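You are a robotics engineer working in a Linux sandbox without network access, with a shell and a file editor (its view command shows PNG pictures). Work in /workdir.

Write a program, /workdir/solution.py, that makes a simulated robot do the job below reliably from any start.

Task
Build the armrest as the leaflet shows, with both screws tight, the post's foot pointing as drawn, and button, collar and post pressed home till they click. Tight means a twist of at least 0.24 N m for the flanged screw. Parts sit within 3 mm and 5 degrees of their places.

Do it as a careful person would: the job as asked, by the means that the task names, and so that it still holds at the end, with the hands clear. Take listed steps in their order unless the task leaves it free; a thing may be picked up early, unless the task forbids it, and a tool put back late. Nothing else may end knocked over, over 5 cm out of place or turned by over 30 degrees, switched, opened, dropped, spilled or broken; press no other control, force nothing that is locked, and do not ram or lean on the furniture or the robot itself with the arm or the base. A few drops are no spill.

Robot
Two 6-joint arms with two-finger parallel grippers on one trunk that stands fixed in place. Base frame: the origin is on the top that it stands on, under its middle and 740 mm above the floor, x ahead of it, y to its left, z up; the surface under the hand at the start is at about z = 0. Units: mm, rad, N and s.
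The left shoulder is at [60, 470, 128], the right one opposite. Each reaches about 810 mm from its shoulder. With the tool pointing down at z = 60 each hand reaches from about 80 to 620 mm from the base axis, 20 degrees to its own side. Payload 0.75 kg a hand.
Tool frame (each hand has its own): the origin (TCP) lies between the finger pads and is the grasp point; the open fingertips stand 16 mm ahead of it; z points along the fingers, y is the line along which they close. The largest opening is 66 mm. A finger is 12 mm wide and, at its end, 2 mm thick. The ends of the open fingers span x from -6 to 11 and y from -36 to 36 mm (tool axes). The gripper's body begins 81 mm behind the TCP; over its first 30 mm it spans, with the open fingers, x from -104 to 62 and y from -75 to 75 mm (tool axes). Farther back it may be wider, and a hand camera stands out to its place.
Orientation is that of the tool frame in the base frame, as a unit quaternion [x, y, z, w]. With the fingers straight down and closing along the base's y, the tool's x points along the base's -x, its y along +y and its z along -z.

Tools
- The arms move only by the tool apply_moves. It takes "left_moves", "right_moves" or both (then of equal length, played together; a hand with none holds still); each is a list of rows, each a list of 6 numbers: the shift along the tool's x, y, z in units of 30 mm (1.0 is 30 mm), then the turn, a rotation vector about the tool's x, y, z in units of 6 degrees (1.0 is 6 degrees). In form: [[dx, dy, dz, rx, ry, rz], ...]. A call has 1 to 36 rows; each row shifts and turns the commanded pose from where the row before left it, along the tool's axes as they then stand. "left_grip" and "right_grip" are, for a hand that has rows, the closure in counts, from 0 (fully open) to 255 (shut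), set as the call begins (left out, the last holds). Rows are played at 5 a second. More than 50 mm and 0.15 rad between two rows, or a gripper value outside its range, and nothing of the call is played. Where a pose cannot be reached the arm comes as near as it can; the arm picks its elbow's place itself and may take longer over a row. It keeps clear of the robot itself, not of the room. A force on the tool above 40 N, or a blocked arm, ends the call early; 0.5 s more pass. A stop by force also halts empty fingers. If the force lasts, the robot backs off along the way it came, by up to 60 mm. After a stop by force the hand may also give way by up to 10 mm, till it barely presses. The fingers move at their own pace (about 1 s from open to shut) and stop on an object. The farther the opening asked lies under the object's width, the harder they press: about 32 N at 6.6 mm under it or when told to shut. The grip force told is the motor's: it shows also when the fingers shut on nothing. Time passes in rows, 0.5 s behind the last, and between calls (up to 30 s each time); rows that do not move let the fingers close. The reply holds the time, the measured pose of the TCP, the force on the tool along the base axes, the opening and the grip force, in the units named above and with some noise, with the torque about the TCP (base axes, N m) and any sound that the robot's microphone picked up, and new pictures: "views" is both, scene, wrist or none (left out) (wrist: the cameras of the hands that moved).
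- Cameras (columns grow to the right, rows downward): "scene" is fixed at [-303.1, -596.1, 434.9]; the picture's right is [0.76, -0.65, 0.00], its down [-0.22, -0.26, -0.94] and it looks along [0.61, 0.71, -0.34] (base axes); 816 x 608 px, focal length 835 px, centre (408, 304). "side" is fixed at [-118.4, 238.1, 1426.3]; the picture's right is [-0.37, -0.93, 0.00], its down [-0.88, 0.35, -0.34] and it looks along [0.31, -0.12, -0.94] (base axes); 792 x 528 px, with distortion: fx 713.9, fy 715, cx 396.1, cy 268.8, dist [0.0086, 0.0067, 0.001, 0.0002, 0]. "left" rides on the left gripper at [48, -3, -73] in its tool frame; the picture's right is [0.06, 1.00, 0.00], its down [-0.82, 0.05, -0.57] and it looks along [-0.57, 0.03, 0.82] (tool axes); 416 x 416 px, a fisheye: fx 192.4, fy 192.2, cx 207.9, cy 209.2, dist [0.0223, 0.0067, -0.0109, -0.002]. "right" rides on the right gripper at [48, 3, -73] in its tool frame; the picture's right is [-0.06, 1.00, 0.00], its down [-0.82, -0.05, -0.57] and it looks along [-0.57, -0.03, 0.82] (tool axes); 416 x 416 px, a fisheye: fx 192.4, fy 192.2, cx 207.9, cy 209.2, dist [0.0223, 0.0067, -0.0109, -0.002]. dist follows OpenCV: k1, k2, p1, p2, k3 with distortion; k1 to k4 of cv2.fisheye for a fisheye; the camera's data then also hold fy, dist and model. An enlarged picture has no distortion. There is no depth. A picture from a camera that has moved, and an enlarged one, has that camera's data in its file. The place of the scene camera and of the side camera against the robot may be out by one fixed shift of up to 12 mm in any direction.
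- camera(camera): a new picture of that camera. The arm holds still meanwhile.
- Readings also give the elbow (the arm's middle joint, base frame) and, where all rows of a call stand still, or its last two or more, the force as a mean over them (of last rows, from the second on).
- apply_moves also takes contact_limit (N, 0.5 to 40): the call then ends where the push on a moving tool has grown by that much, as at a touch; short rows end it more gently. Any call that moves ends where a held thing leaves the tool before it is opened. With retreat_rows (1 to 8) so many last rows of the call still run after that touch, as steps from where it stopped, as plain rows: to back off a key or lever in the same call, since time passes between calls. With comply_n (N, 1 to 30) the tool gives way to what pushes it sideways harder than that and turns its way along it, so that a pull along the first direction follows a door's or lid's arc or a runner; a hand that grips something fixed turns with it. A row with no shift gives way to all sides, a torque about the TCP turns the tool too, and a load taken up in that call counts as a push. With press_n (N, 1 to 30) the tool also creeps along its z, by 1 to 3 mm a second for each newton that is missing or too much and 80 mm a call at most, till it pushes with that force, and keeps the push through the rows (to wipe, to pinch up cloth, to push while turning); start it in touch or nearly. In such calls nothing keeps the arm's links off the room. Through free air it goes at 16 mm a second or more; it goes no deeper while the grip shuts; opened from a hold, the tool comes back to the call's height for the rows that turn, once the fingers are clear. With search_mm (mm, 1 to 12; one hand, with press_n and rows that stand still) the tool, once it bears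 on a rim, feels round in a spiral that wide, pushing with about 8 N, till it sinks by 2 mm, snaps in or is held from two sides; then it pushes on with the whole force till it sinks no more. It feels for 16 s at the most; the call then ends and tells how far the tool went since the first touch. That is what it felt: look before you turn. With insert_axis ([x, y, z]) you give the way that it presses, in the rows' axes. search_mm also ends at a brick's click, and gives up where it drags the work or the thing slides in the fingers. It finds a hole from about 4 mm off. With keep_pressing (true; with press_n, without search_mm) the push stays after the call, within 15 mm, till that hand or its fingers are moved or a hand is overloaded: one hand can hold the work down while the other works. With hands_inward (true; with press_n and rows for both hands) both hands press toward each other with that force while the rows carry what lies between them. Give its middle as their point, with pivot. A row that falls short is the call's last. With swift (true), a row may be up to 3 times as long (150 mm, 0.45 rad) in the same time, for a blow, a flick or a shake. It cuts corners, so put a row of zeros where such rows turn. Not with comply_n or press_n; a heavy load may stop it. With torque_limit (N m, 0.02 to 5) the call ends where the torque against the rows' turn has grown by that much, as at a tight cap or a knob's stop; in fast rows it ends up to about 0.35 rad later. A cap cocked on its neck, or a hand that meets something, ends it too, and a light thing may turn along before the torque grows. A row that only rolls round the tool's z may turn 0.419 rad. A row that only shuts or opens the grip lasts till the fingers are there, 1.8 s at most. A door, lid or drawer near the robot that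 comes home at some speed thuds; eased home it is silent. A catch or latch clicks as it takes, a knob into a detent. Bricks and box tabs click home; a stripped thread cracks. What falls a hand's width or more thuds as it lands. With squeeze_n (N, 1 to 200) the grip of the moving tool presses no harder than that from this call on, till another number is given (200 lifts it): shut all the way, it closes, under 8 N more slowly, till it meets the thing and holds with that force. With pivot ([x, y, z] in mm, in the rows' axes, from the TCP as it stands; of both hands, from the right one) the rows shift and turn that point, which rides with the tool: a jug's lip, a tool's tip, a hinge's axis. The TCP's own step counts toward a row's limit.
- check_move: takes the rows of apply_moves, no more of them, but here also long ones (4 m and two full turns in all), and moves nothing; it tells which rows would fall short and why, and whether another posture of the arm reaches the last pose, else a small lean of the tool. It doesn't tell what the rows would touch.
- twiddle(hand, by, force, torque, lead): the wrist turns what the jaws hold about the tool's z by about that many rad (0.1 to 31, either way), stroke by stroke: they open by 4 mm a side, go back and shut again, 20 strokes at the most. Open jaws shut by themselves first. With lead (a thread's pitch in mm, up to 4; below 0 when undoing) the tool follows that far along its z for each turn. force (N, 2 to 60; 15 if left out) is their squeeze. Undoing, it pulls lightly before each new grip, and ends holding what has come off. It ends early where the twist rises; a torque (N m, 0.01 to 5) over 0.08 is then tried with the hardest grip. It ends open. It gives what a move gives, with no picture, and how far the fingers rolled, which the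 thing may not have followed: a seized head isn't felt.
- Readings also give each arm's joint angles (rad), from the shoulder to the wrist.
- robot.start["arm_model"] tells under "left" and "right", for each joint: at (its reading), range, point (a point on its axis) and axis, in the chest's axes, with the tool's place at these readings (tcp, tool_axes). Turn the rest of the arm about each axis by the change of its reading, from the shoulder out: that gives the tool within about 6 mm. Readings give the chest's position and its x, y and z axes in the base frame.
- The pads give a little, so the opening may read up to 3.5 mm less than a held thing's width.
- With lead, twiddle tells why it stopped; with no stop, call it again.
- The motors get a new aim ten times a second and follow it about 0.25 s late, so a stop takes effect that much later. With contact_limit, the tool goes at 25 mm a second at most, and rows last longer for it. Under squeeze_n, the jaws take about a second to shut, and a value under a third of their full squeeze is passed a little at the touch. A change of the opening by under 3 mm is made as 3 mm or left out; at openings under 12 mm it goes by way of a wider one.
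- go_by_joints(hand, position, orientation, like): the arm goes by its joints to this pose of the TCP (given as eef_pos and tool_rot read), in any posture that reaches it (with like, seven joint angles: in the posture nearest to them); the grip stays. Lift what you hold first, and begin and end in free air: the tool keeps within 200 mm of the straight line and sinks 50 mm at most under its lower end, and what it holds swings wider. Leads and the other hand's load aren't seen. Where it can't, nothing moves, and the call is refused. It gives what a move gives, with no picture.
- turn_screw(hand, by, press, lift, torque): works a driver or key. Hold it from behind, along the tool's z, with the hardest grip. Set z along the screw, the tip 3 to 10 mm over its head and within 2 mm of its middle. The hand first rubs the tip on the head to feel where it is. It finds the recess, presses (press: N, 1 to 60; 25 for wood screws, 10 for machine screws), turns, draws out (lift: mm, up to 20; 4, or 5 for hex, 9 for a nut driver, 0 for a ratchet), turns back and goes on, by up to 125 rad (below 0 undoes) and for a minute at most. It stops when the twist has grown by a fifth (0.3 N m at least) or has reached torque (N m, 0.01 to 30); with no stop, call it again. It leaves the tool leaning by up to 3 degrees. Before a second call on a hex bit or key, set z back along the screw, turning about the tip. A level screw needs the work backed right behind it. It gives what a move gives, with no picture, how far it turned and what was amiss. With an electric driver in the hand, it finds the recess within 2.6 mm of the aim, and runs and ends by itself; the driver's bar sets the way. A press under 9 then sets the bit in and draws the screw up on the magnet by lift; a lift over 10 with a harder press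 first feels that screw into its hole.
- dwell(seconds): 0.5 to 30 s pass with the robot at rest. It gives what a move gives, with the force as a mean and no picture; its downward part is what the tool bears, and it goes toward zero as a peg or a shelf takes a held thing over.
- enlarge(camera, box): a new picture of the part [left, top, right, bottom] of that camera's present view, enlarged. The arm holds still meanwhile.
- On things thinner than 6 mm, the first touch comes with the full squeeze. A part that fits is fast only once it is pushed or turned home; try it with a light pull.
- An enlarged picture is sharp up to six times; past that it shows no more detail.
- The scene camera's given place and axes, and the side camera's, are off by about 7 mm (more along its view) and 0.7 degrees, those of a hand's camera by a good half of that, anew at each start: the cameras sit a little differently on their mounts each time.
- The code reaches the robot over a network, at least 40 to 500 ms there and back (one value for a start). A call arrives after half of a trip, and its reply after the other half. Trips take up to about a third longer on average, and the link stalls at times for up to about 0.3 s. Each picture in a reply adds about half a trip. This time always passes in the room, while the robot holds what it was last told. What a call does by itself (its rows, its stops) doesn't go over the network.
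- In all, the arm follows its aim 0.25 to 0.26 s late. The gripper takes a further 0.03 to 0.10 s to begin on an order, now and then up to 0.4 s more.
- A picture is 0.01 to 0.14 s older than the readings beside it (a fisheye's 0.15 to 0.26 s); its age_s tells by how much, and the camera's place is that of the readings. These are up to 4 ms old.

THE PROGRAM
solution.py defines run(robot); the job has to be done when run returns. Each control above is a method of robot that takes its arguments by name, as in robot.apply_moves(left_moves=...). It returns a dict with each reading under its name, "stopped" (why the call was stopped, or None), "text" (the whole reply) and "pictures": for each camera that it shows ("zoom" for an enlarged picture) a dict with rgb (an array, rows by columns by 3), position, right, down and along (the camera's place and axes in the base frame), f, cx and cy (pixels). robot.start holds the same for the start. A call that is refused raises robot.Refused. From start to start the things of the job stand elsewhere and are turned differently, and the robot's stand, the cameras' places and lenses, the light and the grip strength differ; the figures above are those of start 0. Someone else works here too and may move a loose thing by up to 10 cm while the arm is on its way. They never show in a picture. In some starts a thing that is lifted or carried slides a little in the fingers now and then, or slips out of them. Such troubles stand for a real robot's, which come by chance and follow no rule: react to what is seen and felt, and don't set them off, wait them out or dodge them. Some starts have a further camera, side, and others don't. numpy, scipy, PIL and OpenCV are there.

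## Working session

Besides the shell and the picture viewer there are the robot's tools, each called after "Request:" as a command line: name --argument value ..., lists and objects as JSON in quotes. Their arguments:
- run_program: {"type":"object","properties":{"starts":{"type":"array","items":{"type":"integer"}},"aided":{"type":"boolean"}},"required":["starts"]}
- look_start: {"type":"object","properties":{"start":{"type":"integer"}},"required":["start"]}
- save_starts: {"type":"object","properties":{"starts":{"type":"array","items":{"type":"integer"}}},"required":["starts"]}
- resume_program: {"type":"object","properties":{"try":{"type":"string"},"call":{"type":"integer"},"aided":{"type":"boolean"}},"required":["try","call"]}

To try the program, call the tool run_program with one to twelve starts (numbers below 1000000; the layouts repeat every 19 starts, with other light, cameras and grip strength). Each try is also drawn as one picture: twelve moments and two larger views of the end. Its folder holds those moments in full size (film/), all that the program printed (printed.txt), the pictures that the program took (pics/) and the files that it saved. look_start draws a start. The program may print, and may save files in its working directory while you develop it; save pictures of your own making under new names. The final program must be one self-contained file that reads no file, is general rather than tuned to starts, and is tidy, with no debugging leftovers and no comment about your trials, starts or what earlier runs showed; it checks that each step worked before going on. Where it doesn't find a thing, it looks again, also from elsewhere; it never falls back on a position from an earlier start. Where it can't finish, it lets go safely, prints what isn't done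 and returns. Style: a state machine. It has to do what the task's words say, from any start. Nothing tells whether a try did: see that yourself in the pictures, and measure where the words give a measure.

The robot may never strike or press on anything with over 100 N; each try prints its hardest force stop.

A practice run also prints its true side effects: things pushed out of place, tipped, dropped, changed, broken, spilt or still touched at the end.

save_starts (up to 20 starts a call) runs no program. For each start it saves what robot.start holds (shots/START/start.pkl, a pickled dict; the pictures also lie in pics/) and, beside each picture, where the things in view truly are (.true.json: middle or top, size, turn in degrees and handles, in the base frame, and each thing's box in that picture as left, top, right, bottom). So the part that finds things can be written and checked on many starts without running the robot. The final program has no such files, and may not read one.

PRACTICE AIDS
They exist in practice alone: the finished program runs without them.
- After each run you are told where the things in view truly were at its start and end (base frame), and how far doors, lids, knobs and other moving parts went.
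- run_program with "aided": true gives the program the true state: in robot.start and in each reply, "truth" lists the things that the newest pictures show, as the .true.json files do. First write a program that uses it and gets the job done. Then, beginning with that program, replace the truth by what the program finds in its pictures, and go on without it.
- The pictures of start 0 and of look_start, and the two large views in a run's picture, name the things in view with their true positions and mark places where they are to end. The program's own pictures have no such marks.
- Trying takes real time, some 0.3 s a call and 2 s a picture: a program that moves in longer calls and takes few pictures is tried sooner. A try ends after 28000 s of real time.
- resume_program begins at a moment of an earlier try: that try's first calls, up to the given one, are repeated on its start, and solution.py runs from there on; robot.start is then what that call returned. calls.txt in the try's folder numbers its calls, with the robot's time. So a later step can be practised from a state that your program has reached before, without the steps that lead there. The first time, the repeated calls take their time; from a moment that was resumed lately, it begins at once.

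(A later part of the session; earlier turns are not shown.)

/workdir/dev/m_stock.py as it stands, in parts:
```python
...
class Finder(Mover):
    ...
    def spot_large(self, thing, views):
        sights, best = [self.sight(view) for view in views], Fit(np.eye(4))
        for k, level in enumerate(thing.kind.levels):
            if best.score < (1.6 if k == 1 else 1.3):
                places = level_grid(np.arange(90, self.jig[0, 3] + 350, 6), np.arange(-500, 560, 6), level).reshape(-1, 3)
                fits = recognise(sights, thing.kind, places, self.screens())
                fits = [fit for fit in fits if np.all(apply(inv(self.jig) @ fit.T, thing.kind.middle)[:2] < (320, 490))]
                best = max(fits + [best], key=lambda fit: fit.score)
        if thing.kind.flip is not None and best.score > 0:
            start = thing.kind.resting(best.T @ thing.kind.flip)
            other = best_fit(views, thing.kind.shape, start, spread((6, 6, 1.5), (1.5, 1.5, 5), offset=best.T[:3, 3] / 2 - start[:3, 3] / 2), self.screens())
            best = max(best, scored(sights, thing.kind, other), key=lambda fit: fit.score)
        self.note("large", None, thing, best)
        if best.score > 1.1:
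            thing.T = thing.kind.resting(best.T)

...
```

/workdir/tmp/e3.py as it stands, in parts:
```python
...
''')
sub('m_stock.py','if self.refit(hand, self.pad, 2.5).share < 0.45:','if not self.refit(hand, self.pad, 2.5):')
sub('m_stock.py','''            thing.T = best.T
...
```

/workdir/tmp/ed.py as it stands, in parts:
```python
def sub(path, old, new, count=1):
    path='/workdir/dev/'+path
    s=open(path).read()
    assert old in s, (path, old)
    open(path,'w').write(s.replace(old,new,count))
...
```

```bash
cd /workdir/tmp && cat > e1.py <<'E'
from ed import *
sub('m_stock.py','''            if best.score < (1.6 if k == 1 else 1.3):''','''            if best.score < (1.8 if thing.last is not None else 1.6 if k == 1 else 1.3):''')
E
python e1.py; cd ..; cat dev/m_hand.py
```

```text
from m_kin import *
from m_shapes import *


# ---------------------------------------------------------------------------
# One arm: where its tool truly is, and moving it there against the joints' friction
# ---------------------------------------------------------------------------
class Trouble(Exception):
    """A step did not work."""


class Overdue(Exception):
    """The job has taken too long to go on with."""


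class Stopped(Trouble):
    """The robot ended a move early."""


class Calibration:
    """Maps joint readings to the tool's true pose, learnt from sightings of the jig.

    Unknowns: joint offsets, sag of three joints, shift and turn of the base, twist of the tool."""
    PRIOR = np.r_[np.radians([1, 1.5, 1.5, 3, 3, 4]), np.radians([0.4, 0.4, 0.8]), 15, 15, 3, math.radians(1),
                  1.5, 1, 1, np.radians([0.5, 0.5, 1])]
    UNEXPLAINED = np.diag(np.r_[0.5, 0.5, 0.5, np.radians([0.15, 0.15, 0.15])] ** 2)

    def __init__(self, chain):
        self.chain = chain
        self.x = np.zeros(len(self.PRIOR))
        self.cov = np.diag(self.PRIOR ** 2)
        self.sightings = []
        self.rest = (np.zeros(6), np.zeros(6))      # joints and unexplained twist of the last sighting

    def loads(self, q):
        """Rough weight moments on shoulder, elbow and wrist pitch, each up to about 1."""
        fore = math.sin(q[1] + q[2])
        hand = math.cos(q[1] + q[2]) * math.cos(q[3]) * math.sin(q[4]) + fore * math.cos(q[4])
        pitch = math.cos(q[1] + q[2]) * math.sin(q[4]) + fore * math.cos(q[3]) * math.cos(q[4])
        loads = np.zeros((6, 3))
        loads[1, 0] = 0.55 * math.sin(q[1] + self.chain.crank) + 0.35 * fore + 0.1 * hand
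        loads[2, 1] = 0.8 * fore + 0.2 * hand
        loads[4, 2] = pitch
        return loads

    def bend(self, q):
        return self.x[:6] + self.loads(q) @ self.x[6:9]

    def ends(self):
        return pose(self.x[9:12], rot_z(self.x[12])), pose(self.x[13:16], rot(self.x[16:19]))

    def modelled(self, q):
        base, tool = self.ends()
        return base @ self.chain.forward(q + self.bend(q)) @ tool

    def leftover(self, q):
        return self.rest[1] * math.exp(-np.linalg.norm(q - self.rest[0]) / 0.6)

    def forward(self, q):
        return nudged(self.modelled(q), self.leftover(q))

    def inverse(self, T, near, margin=0.02):
        base, tool = self.ends()
        q = near
        for _ in range(3):
            bent = self.chain.inverse(inv(base) @ nudged(T, -self.leftover(q)) @ inv(tool), near + self.bend(near), -0.12)
            if bent is None:
                return None
            q = bent - self.bend(q)
        return q if self.chain.allows(q, margin) else None

    def slopes(self, q):
        T, J = self.modelled(q), self.chain.jacobian(q + self.bend(q))
        tool = np.kron(np.eye(2), T[:3, :3])
        return np.c_[J, J @ self.loads(q), np.eye(6)[:, :3], np.r_[cross(EZ, T[:3, 3]), EZ], tool]

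    def doubt(self, q):
        """Covariance of the tool's pose."""
        A = self.slopes(q)
        return A @ self.cov @ A.T + 2 * self.UNEXPLAINED

    def learn(self, q, T, cov):
        """Takes in that the tool was seen at T with these readings."""
        self.sightings = [s for s in self.sightings if np.abs(s[0] - q).max() > 0.04][-50:] + [(q.copy(), T, cov)]
        for _ in range(3):
            H = np.diag(self.PRIOR ** -2.0)
            g = -H @ self.x
            for joints, seen, noise in self.sightings:
                A, r = self.slopes(joints), gap(seen, self.modelled(joints))
                W = np.linalg.inv(noise + self.UNEXPLAINED)
                W = W / max(1, math.sqrt(r @ W @ r) / 4) if len(self.sightings) > 3 else W
                H, g = H + A.T @ W @ A, g + A.T @ W @ r
            self.x = self.x + np.linalg.solve(H, g)
        self.cov = np.linalg.inv(H)
        self.rest = (q.copy(), self.UNEXPLAINED @ np.linalg.solve(self.UNEXPLAINED + cov, gap(T, self.modelled(q))))


class Hand:
    FRICTION = vec(1.5, 2, 2, 3, 5, 3.5) * 1e-3       # how far an aim leads a sliding joint
    DRAG = vec(0, 26, 5, 0, 0, 0) * 1e-3              # how much farther under its full weight
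    SAG = vec(0, 34, 4, 0, 0, 0) * 1e-3               # how far that weight pulls it off its aim
    JERK = vec(1.3, 2.5, 3, 3.5, 3.5, 3) * 1e-3       # how unevenly a joint breaks loose
    STIFFNESS = vec(100, 340, 380, 65, 90, 15) * 1e3  # N mm per rad
    OPEN = 66.0

    def __init__(self, cell, side):
        self.cell, self.side = cell, side
        start = cell.robot.start
        self.chain = Chain(start["arm_model"][side], vec(*start["chest position"]).round())
        self.calibration = Calibration(self.chain)
        self.read(start)
        self.aim = self.q.copy()            # the commanded joint angles
        self.adrift = True                  # whether the robot's own aim may differ from them
        self.bias = np.zeros(6)             # what has been learnt beyond SAG
        self.roughness = np.ones(6)         # and as a factor on the friction
        self.mount = inv(self.chain.forward(self.q)) @ View(start["pictures"][side]).told
        self.told_mount = self.mount.copy()
        self.views = []                     # pictures taken since the last move
        self.held = None                    # the thing in the fingers
        self.hold = None                    # its pose in the tool's frame
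        self.felt = False                   # whether a touch has told its height in the fingers
        self.source = None                  # the stance in which it was taken
        self.mishaps = collections.Counter()    # what speaks against grasps that have gone wrong

    # -- readings ----------------------------------------------------------
    def read(self, reply):
        self.readings = list(reply[self.side + "_joint angles"])
        q = np.array(self.readings)[Chain.JOINTS] * self.chain.signs
        told = pose(reply[self.side + "_eef_pos"], Rotation.from_quat(reply[self.side + "_tool_rot"]).as_matrix())
        J, weights = self.chain.jacobian(q), vec(0.15, 0.15, 0.15, 1e-3, 1e-3, 1e-3) ** -2
        H = (J.T * weights) @ J + np.eye(6) / 6e-4 ** 2
        self.q = q + np.linalg.solve(H, (J.T * weights) @ gap(told, self.chain.forward(q)))
        self.opening = reply[self.side + "_gripper_width"]
        self.squeeze = reply[self.side + "_gripper_force"]
        self.force = vec(*reply.get(self.side + "_mean force", reply[self.side + "_force"]))
        self.torque = vec(*reply[self.side + "_wrist_torque"])

    @property
    def T(self):
        return self.calibration.forward(self.q)

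    @property
    def touching(self):
        return self.force[2] > 7

    def joints_for(self, T, near=None, margin=0.02):
        return self.calibration.inverse(T, self.q if near is None else near, margin)

    def burden(self, q, weight, point):
        """The load on the shoulder with a weight held at a point. The shoulder lifts a little over 1."""
        return self.calibration.loads(q + self.calibration.bend(q))[1, 0] + weight * math.dist(point[:2], self.chain.shoulder[:2]) / 11500

    def balls(self, opening):
        """Balls that fill the gripper and its load, in the tool's frame."""
        balls = hand_balls(int(round(opening)))
        if self.held:
            points = apply(self.hold, self.held.kind.points)
            balls = np.r_[balls, np.c_[points, np.ones(len(points))]]
        return balls

    # -- moving ------------------------------------------------------------
    def closure(self, opening):
        return int(np.clip(round(255 * (1 - opening / self.OPEN)), 0, 255))

    def band(self, q):
        """Middle and half width of the range of aims, less the readings, in which the joints stay put."""
        weight, sag = self.calibration.loads(q).sum(1), 0.0
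        if self.held:
            sag = self.held.kind.weight * self.slopes(q, apply(self.hold, self.held.kind.middle))[2] / self.STIFFNESS
        return self.bias - self.SAG * weight + sag, self.roughness * (self.FRICTION + self.DRAG * np.abs(weight)) + 0.6 * np.abs(sag) * (self.DRAG > 0)

    def aim_for(self, q, way):
        """The aim that brings the joints to rest at q, coming from below (way 1) or from above (way -1)."""
        lead, friction = self.band(q)
        return q + lead + way * friction

    def way(self):
        """Where in their bands the joints stand: -1 and 1 are the edges."""
        lead, friction = self.band(self.q)
        return (self.aim - self.q - lead) / friction

    def send(self, aims, opening=None, free=True, **options):
        """Commands these joint angles, a row each. `free` says that the tool touches nothing."""
        if opening is not None:
            options[self.side + "_grip"] = self.closure(opening)
        before, aims = self.q, self.bridged(aims)
        self.views = []
        for first in range(0, len(aims), 36):
            poses = [self.chain.forward(aim) for aim in [self.aim] + aims[first:first + 36]]
            steps = [inv(a) @ b for a, b in zip(poses, poses[1:])]
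            rows = [np.r_[step[:3, 3] / 30, np.degrees(rotvec(step[:3, :3])) / 6].round(7).tolist() for step in steps]
            reply = self.cell.call("apply_moves", **{self.side + "_moves": rows}, **options)
            self.aim = aims[first + len(rows) - 1].copy()
            short = any("out of reach" in key for key in reply)
            if reply["stopped"] or short:
                self.aim, self.adrift = self.q.copy(), True
                if short:
                    self.take_aim()
                raise Stopped(f"the {self.side} hand was stopped: {reply['stopped'] or 'out of reach'}")
        if free and not self.touching:
            last = aims[-1] - aims[-4] if len(aims) > 3 else self.q - before
            sliding = (np.abs(self.q - before) > 3e-3) & (np.abs(last) > 1e-3)
            way = self.way()
            expected = np.where(sliding, np.sign(last), np.clip(way, -1, 1))
            self.bias += (0.65 if len(aims) > 5 else 0.45) * (way - expected) * self.band(self.q)[1]
            self.roughness = np.clip(self.roughness + 0.1 * np.clip((way - expected) * expected, -1, 1), 0.6, 1.7)

    def take_aim(self):
        """Rows are relative, so after a stop the robot is told once where to stand."""
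        if self.adrift:
            aim, T = self.q.copy(), self.chain.forward(self.q)
            self.cell.call("go_by_joints", hand=self.side, position=T[:3, 3].tolist(), like=self.readings,
                           orientation=Rotation.from_matrix(T[:3, :3]).as_quat().tolist())
            self.aim, self.adrift, self.views = aim, False, []

    def glide(self, path, pace=40.0, **options):
        """Runs through joint angles at `pace` mm a row at the most, easing in and out."""
        points = [self.q] + list(path)
        steps = [np.zeros(6)] + [b - a for a, b in zip(points, points[1:])]
        poses = [self.chain.forward(q) for q in points]
        lengths = [0.0]
        for a, b, step in zip(poses, poses[1:], steps[1:]):
            far, turn = apart(a, b)
            lengths.append(lengths[-1] + max(far / pace, turn / min(7.5, 0.4 * pace), np.abs(step).max() / 0.2, 1e-6))
        count = max(1, math.ceil(lengths[-1] + min(2.0, lengths[-1])))
        speeds = np.minimum(1, 0.36 * np.minimum(np.arange(count) + 1.5, count - np.arange(count)))
        marks = np.cumsum(speeds) / speeds.sum() * lengths[-1]
        aims, way, last = [], np.clip(self.way(), -1, 1), self.q
        for q in np.array([np.interp(marks, lengths, column) for column in np.array(points).T]).T:
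            way = np.clip(way + 5 * (q - last) / self.band(q)[1], -1, 1)
            aims.append(self.aim_for(q, way))
            last = q
        self.send(aims, **options)

    def bridged(self, aims):
        """The aims with rows put in where a step would be too long, or would cut a corner at the straight wrist."""
        out, last = [], self.aim
        for aim in aims:
            step = aim - last
            far, turn = apart(self.chain.forward(last), self.chain.forward(aim))
            count = max(far / 47, turn / (8.2 if np.abs(step[:5]).max() > 1e-9 else 23.6), 1e-6)
            if last[4] * aim[4] < 0.02:
                count = max(count, math.sqrt(abs(step[4]) * np.abs(step[:4]).max() / 0.003))
            out += list(np.linspace(last, aim, math.ceil(count) + 1)[1:])
            last = aim
        return out

    def line(self, T, start=None):
        """Joint angles along the straight way to a pose, or None."""
        q = self.q if start is None else start
        origin = self.calibration.forward(q)
        d = gap(T, origin)
        count = math.ceil(max(np.linalg.norm(d[:3]) / 15, np.linalg.norm(d[3:]) / 0.1, 1e-6))
        path = []
        for k in range(count):
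            following = self.joints_for(nudged(origin, d * (k + 1) / count), q)
            if following is None or np.abs(following - q).max() > 0.6:
                return None
            q = following
            path.append(q)
        return path

    def move(self, T, pace=12.0, **options):
        path = self.line(T)
        if path is None:
            raise Trouble(f"the {self.side} hand cannot move there in a line")
        self.glide(path, pace, **options)

    def back_off(self, distance):
        """Draws the tool back along its fingers, or lifts it where the arm cannot do that."""
        paths = (self.line(self.T @ pose(-share * distance * EZ)) for share in (1, 0.6))
        self.glide(next((path for path in paths if path), [self.sunk(-distance, TIP)]), 10)

    def pause(self, rows=1, **options):
        self.send([self.aim] * rows, free=False, **options)

    def step_joints(self, change, rows=1, **options):
        """A small change of some joints, with their friction taken up first."""
        goal = self.aim_for(self.q + change, np.sign(change))
        goal = np.where(change > 0, np.maximum(goal, self.aim + change / 2), np.minimum(goal, self.aim + change / 2))
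        goal = np.where(change == 0, self.aim, goal)
        self.send([goal - change * k / rows for k in reversed(range(rows))], **options)

    def sunk(self, depth, point, q=None):
        """The joints after the shoulder alone has lowered a point of the tool by this much."""
        q = (self.q if q is None else q).copy()
        height = apply(self.calibration.forward(q), point)[2] - depth
        for _ in range(2):
            where = apply(self.calibration.forward(q), point)
            q[1] += (where[2] - height) / ((where - self.chain.shoulder) @ rot_z(q[0])[:, 0])
        return q

    def over(self, T, point, height):
        """The pose from which the shoulder alone lowers the tool onto T."""
        q = self.joints_for(T)
        if q is None:
            raise Trouble(f"the {self.side} hand cannot reach that far")
        return self.calibration.forward(self.sunk(-height, point, q))

    def settle(self, T, point, across, degrees, height=0.0, within=1.5, tries=8):
        """Edges about till a point of the tool, `height` over its goal, would sink onto the goal."""
        allowed = np.r_[across, across, within, np.radians(np.ones(3) * degrees)]
        for attempt in range(tries + 1):
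            above = apply(self.T, point)[2] - apply(T, point)[2]
            landing = self.calibration.forward(self.sunk(above, point))
            error = gap(T @ pose(point), landing @ pose(point))
            error[2] = max(height - above, 2.5) if self.touching else height - above
            error /= allowed
            worst = max(math.hypot(*error[:2]), *np.abs(error[2:]))
            if worst < 1 or attempt == tries:
                return worst
            J = self.slopes(self.q, point)
            J[[0, 1, 3, 4, 5]] -= np.outer(J[[0, 1, 3, 4, 5], 1], J[2] / J[2, 1])
            J /= allowed[:, None]
            best = (np.inf, None)
            for chosen in (np.flatnonzero([n >> j & 1 for j in range(6)]) for n in range(1, 64)):
                A = J[:, chosen]
                change = np.linalg.solve(A.T @ A + np.eye(len(chosen)) * 100, A.T @ error)
                cost = ((error - A @ change) ** 2).sum() + 0.35 * ((A * self.JERK[chosen]) ** 2).sum()
                if cost < best[0]:
                    best = (cost, chosen, change)
            change = np.zeros(6)
            change[best[1]] = best[2]
            self.step_joints(change, rows=2 if np.abs(change).max() > 0.012 else 1)

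    def lower(self, height, point, force=6.0, tries=6):
        """Sinks a point of the tool to a height, or till the push is `force`; tells how much is left."""
        for _ in range(tries):
            left = apply(self.T, point)[2] - height
            if left < 0.5 or self.force[2] > force:
                break
            change = self.sunk(max(left, 1.5), point) - self.q
            self.step_joints(change, rows=math.ceil(left / 4), free=False)
        return apply(self.T, point)[2] - height

    def rise(self, height, point):
        """Lifts a point of the tool at least to a height."""
        for _ in range(4):
            left = height - apply(self.T, point)[2]
            if left > 0:
                self.step_joints(self.sunk(-left - 2, point) - self.q, rows=math.ceil(left / 8), free=False)

    def slopes(self, q, point):
        """The Jacobian of a point of the tool."""
        J = self.chain.jacobian(q + self.calibration.bend(q))
        J[:3] += cross(J[3:].T, self.calibration.forward(q)[:3, :3] @ point).T
        return J

    def bearing(self, q, way, point, force):
        """The aim for a point of the tool to push down with this force at these joint angles."""
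        way = np.where(np.arange(6) == 1, 1, way)
        return self.aim_for(q, way) - force * self.slopes(q, point)[2] / self.STIFFNESS

    def push(self, point, force):
        """One step toward the reading of a point of the tool that pushes straight down with this force."""
        felt = self.slopes(self.q, np.zeros(3)).T @ np.r_[self.force, 1e3 * self.torque]
        goal = self.aim + 0.55 * (felt - force * self.slopes(self.q, point)[2]) / self.STIFFNESS
        self.send([goal], free=False)

    def rub(self, point, radius):
        """Circles a point of the tool that bears on something, so that it can slip into a mouth."""
        used = vec(1, 0, 0.6, 1, 1, 0)
        inverse = used[:, None] * np.linalg.pinv(self.slopes(self.q, point)[:3] * used, rcond=0.05)
        changes = [inverse @ (radius * math.cos(a), radius * math.sin(a), 0) for a in np.arange(10) * math.pi / 4]
        friction = self.band(self.q)[1]
        aims = [self.aim + change + np.clip(3 * change, -friction, friction) for change in changes]
        self.send(aims + [self.aim], free=False)

    def relax(self):
        self.send([self.aim_for(self.q, 0)], free=False)

    # -- seeing ------------------------------------------------------------
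    def picture(self, point=None, radius=None):
        """A picture of the hand's camera: all that it sees, or a ball round a point."""
        if point is None:
            view = View(self.cell.call("camera", camera=self.side)["pictures"][self.side])
        else:
            wide = self.cell.lens[self.side]
            wide.T = self.T @ self.mount
            far = np.linalg.norm(point - wide.T[:3, 3])
            half = np.clip(wide.f * math.atan2(radius, far), wide.width / 12, wide.width / 3.4)
            middle = np.clip(wide.project(point) + 0.5, half, wide.width - half)
            box = np.r_[middle - half, middle + half].tolist()
            view = View(self.cell.call("enlarge", camera=self.side, box=box)["pictures"]["zoom"])
        self.mask_fingers(view)
        self.views.append(view)
        self.refresh()
        return view

    def refresh(self):
        for view in self.views:
            view.T = self.T @ self.mount

    def mask_fingers(self, view, grow=0.8):
        view.T = self.mount.copy()
        view.unmasked = view.valid.copy()
        mask = np.zeros_like(view.valid)
        corners = np.r_[FINGER_OUTLINE, FINGER_OUTLINE[:1]]
        outline = np.concatenate([np.linspace(a, b, 8) for a, b in zip(corners, corners[1:])])
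        for s in (1, -1):
            pixels = view.project(TIP + (outline + (0, self.opening / 2, 0)) * (1, s, 1))
            cv2.fillPoly(mask, [np.clip(pixels, -2e4, 2e4).round().astype(np.int32)], 1)
        size = 2 * math.ceil(grow * view.f / 90) + 3
        rays = view.rays(np.stack(np.meshgrid(np.arange(view.width), np.arange(view.height)), -1))
        view.valid[(cv2.dilate(mask, np.ones((size, size), np.uint8)) > 0) | (rays[..., 2] < -0.15 * rays[..., 0])] = 0

    def calibrate_mount(self):
        """Finds where the camera sits from how it sees the open fingertips; tells whether that worked."""
        view = self.picture(apply(self.T, (3, 0, 10)), 52)
        masked, view.valid, view.T = view.valid, view.unmasked, self.told_mount
        fingers, best = finger_shape(self.opening), Fit(np.eye(4))
        for depth in np.arange(-15, 16, 2.5):
            start = search_shape(view, fingers, pose(depth * self.told_mount[:3, 2]), 45, blur=2.5)[1]
            fit = fit_shape([view], fingers, pose(start[:3, 3]), spread(6, 0.3), reach=(10, 6, 3, 2), centre=np.eye(4))
            best = max(best, fit, key=lambda f: f.share - 0.2 * f.rms)
        view.valid, view._edge_maps = masked, {}
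        if best.share > 0.92:
            self.mount = inv(best.T) @ self.told_mount
        self.views.remove(view)
        self.cell.note("mount", self, best.share, best.p)
        return best.share > 0.92
```

```bash
cd /workdir; cat dev/m_screw.py; cat solution.py
```

```text
from m_work import *


# ---------------------------------------------------------------------------
# The screws: run down with the fingers, tightened with the screwdriver
# ---------------------------------------------------------------------------
class Screwer(Fitter):
    NOSE = vec(0, 0, TIP[2])        # where the axis of the wrist's roll passes between the fingertips
    STROKE = 0.85                   # how far the wrist rolls to either side; the tower allows no more
    SPAN = 15.5                     # the opening at which both fingertips rest on a screw's flange
    TIGHT = 0.28                    # N m beyond the joints' friction, to be read twice or well passed once

    def __init__(self, robot):
        super().__init__(robot)
        self.squeeze = 26           # with this grip the handle slips before the thread is harmed
        self.tight = []
        self.idle = [0.2]           # torque readings while the screwdriver turned freely

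    def run_down(self, screw):
        """Turns a screw by its head, stroke by stroke, till it sinks no more."""
        side = np.sign(apply(inv(self.pad.T), screw.middle)[1])
        hand = self.hands[int(side < 0)]
        axes = self.pad.T[:3, :3] @ about(EZ, -90 * side) @ DOWN

        def grasp():
            return pose(apply(screw.T, (0, 0, 13)) + TIP[2] * EZ, axes)

        above = Planner(self, hand).joints(shifted(grasp(), 22 * EZ))
        if above is None:
            raise Trouble("the screw is out of reach")
        self.travel(hand, above, 32)
        self.look(hand, (screw.middle, 120), (screw.middle, 22))
        self.refit(hand, screw, 2.0)
        heights = []
        for _ in range(8):
            hand.move(hand.over(grasp(), self.NOSE, 5), 6, opening=self.SPAN)
            hand.settle(grasp(), self.NOSE, 0.5, (0.8, 0.8, 3), height=4, within=2)
            hand.lower(apply(grasp(), self.NOSE)[2] - 1, self.NOSE, 4)
            sound = self.strokes(hand, heights)
            if heights:
                screw.T[2, 3] = np.clip(heights[-1], self.SEATED, self.LOOSE)
            hand.pause(opening=32)
            hand.move(shifted(grasp(), 22 * EZ), 6, free=False)
            hand.take_aim()
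            hand.pause()
            hand.picture(screw.middle, 22)
            if not self.refit(hand, screw, 2.0) and not sound and screw.T[2, 3] > self.LOOSE - 2:
                screw.fixed = False
                raise Trouble("the screw has tipped out of its stud")
            if self.bottomed(heights):
                break

    def bottomed(self, heights):
        """Whether a screw's heights, as the fingertips felt them on its flange, show that turning gains no more."""
        def gain(strokes):
            return heights[-strokes - 1] - heights[-1] if len(heights) > strokes else math.inf

        return gain(10) < 0.6 or (gain(3) < 0.3 and heights[-1] < self.SEATED + 0.9)

    def strokes(self, hand, heights):
        """A few strokes with the fingertips resting on the flange, lifting them for the way back.

        Tells whether the fingers had the screw's head each time."""
        first, last = hand.aim[5] - self.STROKE, hand.aim[5] + self.STROKE
        centre, roll = apply(hand.T, self.NOSE), np.eye(6)[5]
        try:
            for count in range(9):
                up, down = hand.aim.copy(), hand.aim.copy()
                up[1] = hand.aim_for(hand.sunk(-4, TIP), -1)[1]
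                down[1], down[5] = hand.aim_for(hand.sunk(10, TIP), 1)[1], first
                hand.send([hand.aim, up, up + (first - up[5]) * roll, down, down], opening=self.SPAN, free=False)
                height = apply(hand.T, self.NOSE)[2] - 13
                if np.linalg.norm((apply(hand.T, self.NOSE) - centre)[:2]) > 2.2:
                    return count > 0
                hand.send([down, down + (last - first) * roll], opening=0, free=False)
                self.note("stroke", hand, height, apply(hand.T, self.NOSE) - centre, hand.force, hand.torque[2], hand.opening)
                if not 7 < hand.opening < 11.5:
                    return False
                heights.append(height)
                if self.bottomed(heights):
                    break
        except Stopped:
            hand.pause(opening=self.SPAN)
            return False
        return True

    def stand_driver(self, hand, tip, turn, near=None):
        """Joint angles that stand the held screwdriver on a point, turned by `turn`, and how far it then leans.

        The wrist lies on its side, so that its pitch joint does most of the turning."""
        chain, middle = hand.chain, heading(tip - hand.chain.shoulder)
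        low, high = (chain.limits + np.outer((0.015, 0.1, 0, 0.1, 0.1, 0.1), (1, -1))).T
        low[2] = chain.crank + 0.2 + max(0, -hand.calibration.x[2])
        front = hand.hold[2, :3] * (1, 1, 0)

        def errors(q):
            driver = hand.calibration.forward(q) @ hand.hold
            twist = heading(turn_onto(driver[:3, 2], EZ) @ driver[:3, :3] @ front)
            return np.r_[(driver[:3, 3] - tip) / 0.1, driver[:2, 2] / 0.035, wrapped(math.radians(twist - middle - turn)) / 0.005,
                         (q[3] - math.pi / 2) / (0.01 + 0.2 * math.tanh(1.5 * q[4] ** 2))]

        near = vec(math.radians(middle), 0.4, 1.4, math.pi / 2, turn / 45, math.pi / 2) if near is None else near
        q = optimize.least_squares(errors, np.clip(near, low + 1e-4, high - 1e-4), bounds=(low, high), ftol=1e-4, max_nfev=40).x
        driver = hand.calibration.forward(q) @ hand.hold
        return q, angle(driver[:3, 2], EZ) + 10 * np.linalg.norm(driver[:3, 3] - tip)

    def swing(self, hand, tip, turns):
        """Joint angles and leans of the screwdriver along these turns."""
        found = [(None, 0)]
        for turn in turns:
            found.append(self.stand_driver(hand, tip, turn, found[-1][0]))
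        return zip(*found[1:])

    def righting(self, hand, tip, turns):
        """Joint angles of a swing that also pushes the screwdriver a little back to how it was taken."""
        grasp, plain = hand.source.grasp, np.array(next(self.swing(hand, tip, turns)))
        pinch, astray = apply(hand.hold, grasp.point), rotvec(turn_onto(hand.hold[:3, 2], grasp.tool[2, :3]))[1]
        hand.hold = pose(pinch, rot(np.clip(0.5 * astray, -0.04, 0.04) * EY)) @ pose(-pinch) @ hand.hold
        shares = np.clip(np.arange(len(turns))[:, None] / 8 - 0.75, 0, 1)
        return plain + shares * (np.array(next(self.swing(hand, tip, turns))) - plain)

    def best_turns(self, hand, tip):
        """The turns of a clockwise swing that reaches the cross's next slot, with as little lean as can be."""
        turns, room = np.arange(85, -66, -5), Planner(self, hand).room
        leans = [lean + 99 * (room.clearance(np.r_[placed_balls(hand.calibration.forward(q), hand_balls(34)), arm_balls(hand, q)]) < 2)
                 for q, lean in zip(*self.swing(hand, tip, turns))]
        options = [(max(leans[first:first + count]) + 0.03 * abs(turns[first] - 55) + extra, first, count)
                   for count, extra in ((22, 0), (21, 4)) for first in range(len(turns) - count + 1)]
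        cost, first, count = min(options)
        self.note("turns", hand, turns[first], turns[first + count - 1], cost)
        if cost > 25:
            raise Trouble("the screwdriver cannot be turned on this screw")
        return turns[first:first + count]

    def tighten(self, hand, screw):
        """Turns a screw with the held screwdriver, swing by swing, till it meets the full twist."""
        def head(height):
            return apply(screw.T, (0, 0, 16 + height))

        def start(height):
            q, lean = self.stand_driver(hand, head(height), turns[0])
            if lean > 22:
                raise Trouble("the screwdriver has shifted too far in the fingers")
            return q

        turns, twists = self.best_turns(hand, head(0)), []
        self.travel(hand, start(25))
        hand.pause(opening=0, squeeze_n=self.squeeze)
        self.look(hand, (head(40), 120), (head(14), 30))
        hand.felt = True
        self.sight_tip(hand, screw)
        for _ in range(9):
            hand.glide([hand.sunk(-9, hand.hold[:3, 3], start(0))], 8)
            hand.pause()
            hand.picture(head(4), 22)
            self.sight_tip(hand, screw)
            hand.settle(hand.calibration.forward(start(0)), hand.hold[:3, 3], 0.8, 2.5, height=6, within=2.5)
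            hand.lower(head(-8)[2], hand.hold[:3, 3])
            self.feel_depth(hand, head(-1.5)[2], 6)
            way_back = self.turn(hand, self.righting(hand, head(-1.5), turns), twists)
            if self.reached(twists):
                self.tight.append(screw)
            hand.relax()
            hand.rise(head(4)[2], hand.hold[:3, 3])
            hand.glide([hand.sunk(-11, hand.hold[:3, 3], q) for q in way_back], 26)
            if screw in self.tight:
                hand.glide([start(25)], 8, opening=0, squeeze_n=200)
                return
            screw.T[2, 3] = max(self.SEATED, screw.T[2, 3] - 0.25)
        raise Trouble("the screw does not get tight")

    def reached(self, twists):
        return max(twists) > self.TIGHT + 0.08 or sum(twist > self.TIGHT for twist in twists) > 1

    def sight_tip(self, hand, screw):
        if not self.still_holds(hand):
            raise Trouble("the screwdriver slipped out of the fingers")
        if hand.opening < hand.source.grasp.width - 6.5:
            self.squeeze += 4
            raise Trouble("the screwdriver has rolled to the fingertips")
        self.refit(hand, screw)
        if not self.measure_hold(hand):
            raise Trouble("the screwdriver's tip is not to be seen")
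        if angle(hand.hold[:3, 2], hand.source.grasp.tool[2, :3]) > 11:
            raise Trouble("the screwdriver has swung in the fingers")

    def turn(self, hand, path, twists):
        """One swing with the bit pressed into the recess, till the full twist is met or the handle rolls in the fingers.

        Adds what it reads to `twists`, and returns the way back."""
        point, ways, press, opening = hand.hold[:3, 3], [np.zeros(6)], 10.0, hand.opening
        for a, b in zip(path, path[1:]):
            ways.append(np.clip(ways[-1] + 5 * (b - a) / hand.band(b)[1], -1, 1))
        for rows in np.array_split(np.arange(len(path)), 10):
            hand.send([hand.bearing(path[k], ways[k], point, press) for k in rows], free=False)
            self.note("turn", hand, rows[-1], apply(hand.T, point), hand.force, hand.torque, hand.opening)
            twists.append(hand.torque[2] - max(np.median(self.idle), 0.1))
            self.idle += [hand.torque[2]] * int(hand.torque[2] < 0.33)
            if self.reached(twists) or hand.opening < opening - 3.5:
                return path[rows[-1]::-1]
            press = np.clip(press + 0.5 * (10 - hand.force[2]), 2, 18)
        return path[::-1]
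import sys; sys.path.insert(0,'/workdir/dev')
from aid import *
def run(robot):
    DevJob(Rec(robot)).run()
```

```bash
cd /workdir; for d in runs/04[5-9]_* runs/05*; do if [ -f $d/log.txt ]; then awk -v d=$(basename $d) '/ pick /{p=$5; pn=$1} /left the tool/ && !/TROUBLE/{print d, "pick@"pn, p, $1,$2,$3,$4,$5,$6}' $d/log.txt; fi; done | column -t | head -70; ls runs | grep -c "^05"
```

```text
48bash: column: command not found
```

```bash
cd /workdir; for d in runs/04[0-9]_* runs/05*; do if [ -f $d/log.txt ]; then awk -v d=$(basename $d) '/ pick /{p=$5; pn=$1} /left the tool/ && !/TROUBLE/{print d, "pick@"pn, p, $1,$2,$3,$4,$5,$6} /TROUBLE.*slipped/{print d,"pick@"pn,p,$1,"slipped"}' $d/log.txt; fi; done | head -70; ls runs | grep -c "^04"; for d in runs/05[1-4]*; do echo "$(basename $d): $(wc -l < $d/printed.txt) $(tail -1 $d/printed.txt | cut -c1-60)"; done
```

```text
046_start0 pick@416 screwdriver [427 apply_moves] stopped in row 5
047_start0 pick@416 screwdriver [427 apply_moves] stopped in row 5
049_start2 pick@487 screwdriver [502 apply_moves] stopped in row 5
050_start6 pick@412 screwdriver [422 apply_moves] stopped in row 4
050_start7 pick@98 sleeve [109 apply_moves] stopped in row 8
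051_start23 pick@87 plate [100 apply_moves] stopped in row 6
051_start27 pick@175 plate [186 apply_moves] stopped in row 6
051_start27 pick@206 plate [215 apply_moves] stopped in row 6
051_start27 pick@2522 screw [2533 apply_moves] stopped in row 20
051_start27 pick@2553 screw [2649 apply_moves] stopped in row 26
051_start30 pick@182 screw [289 apply_moves] stopped in row 6
051_start35 pick@205 screw [355 apply_moves] stopped in row 6
051_start37 pick@177 screw [433 apply_moves] stopped in row 6
051_start37 pick@177 screw [452 apply_moves] stopped in row 6
053_start23 pick@636 screwdriver [647 apply_moves] stopped in row 6
053_start37 pick@69 plate [94 apply_moves] stopped in row 1
053_start39 pick@110 plate [122 apply_moves] stopped in row 13
053_start39 pick@307 screw [469 apply_moves] stopped in row 6
054_start23 pick@193 screw [320 apply_moves] stopped in row 6
054_start38 pick@74 plate [89 apply_moves] stopped in row 15
054_start43 pick@67 plate [78 apply_moves] stopped in row 5
054_start43 pick@204 screw [343 apply_moves] stopped in row 6
054_start43 pick@204 screw [465 apply_moves] stopped in row 6
054_start43 pick@486 screwdriver [497 apply_moves] stopped in row 5
054_start48 pick@221 screw [339 apply_moves] stopped in row 6
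054_start49 pick@198 screw [354 apply_moves] stopped in row 6
12
051_start20: 1 The armrest is built.
051_start23: 13 Not done: laying the plate over the studs; setting the sleev
051_start27: 21 setting the screws in: the screw could not be taken
051_start29: 2 The armrest is built.
051_start30: 2 The armrest is built.
051_start31: 7 The armrest is built.
051_start32: 2 The armrest is built.
051_start33: 5 The armrest is built.
051_start34: 3 The armrest is built.
051_start35: 2 The armrest is built.
051_start36: 17 Not done: pressing the post home
051_start37: 15 Not done: pressing the post home
053_start23: 17 CRASH RuntimeError: real time is up
053_start27: 4 The armrest is built.
053_start31: 1 The armrest is built.
053_start33: 1 The armrest is built.
053_start36: 1 The armrest is built.
053_start37: 14 Not done: laying the plate over the studs; setting the sleev
053_start38: 13 Not done: setting the sleeve over the studs; setting the scr
053_start39: 3 CRASH RuntimeError: real time is up
053_start40: 1 The armrest is built.
053_start41: 2 The armrest is built.
053_start43: 3 CRASH RuntimeError: real time is up
053_start44: 2 CRASH RuntimeError: real time is up
054_start23: 1 The armrest is built.
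054_start37: 4 The armrest is built.
054_start38: 13 Not done: laying the plate over the studs; setting the sleev
054_start39: 17 CRASH RuntimeError: real time is up
054_start42: 1 The armrest is built.
054_start43: 3 The armrest is built.
054_start44: 2 The armrest is built.
054_start45: 2 The armrest is built.
054_start46: 1 The armrest is built.
054_start47: 1 The armrest is built.
054_start48: 1 The armrest is built.
054_start49: 1 The armrest is built.
```

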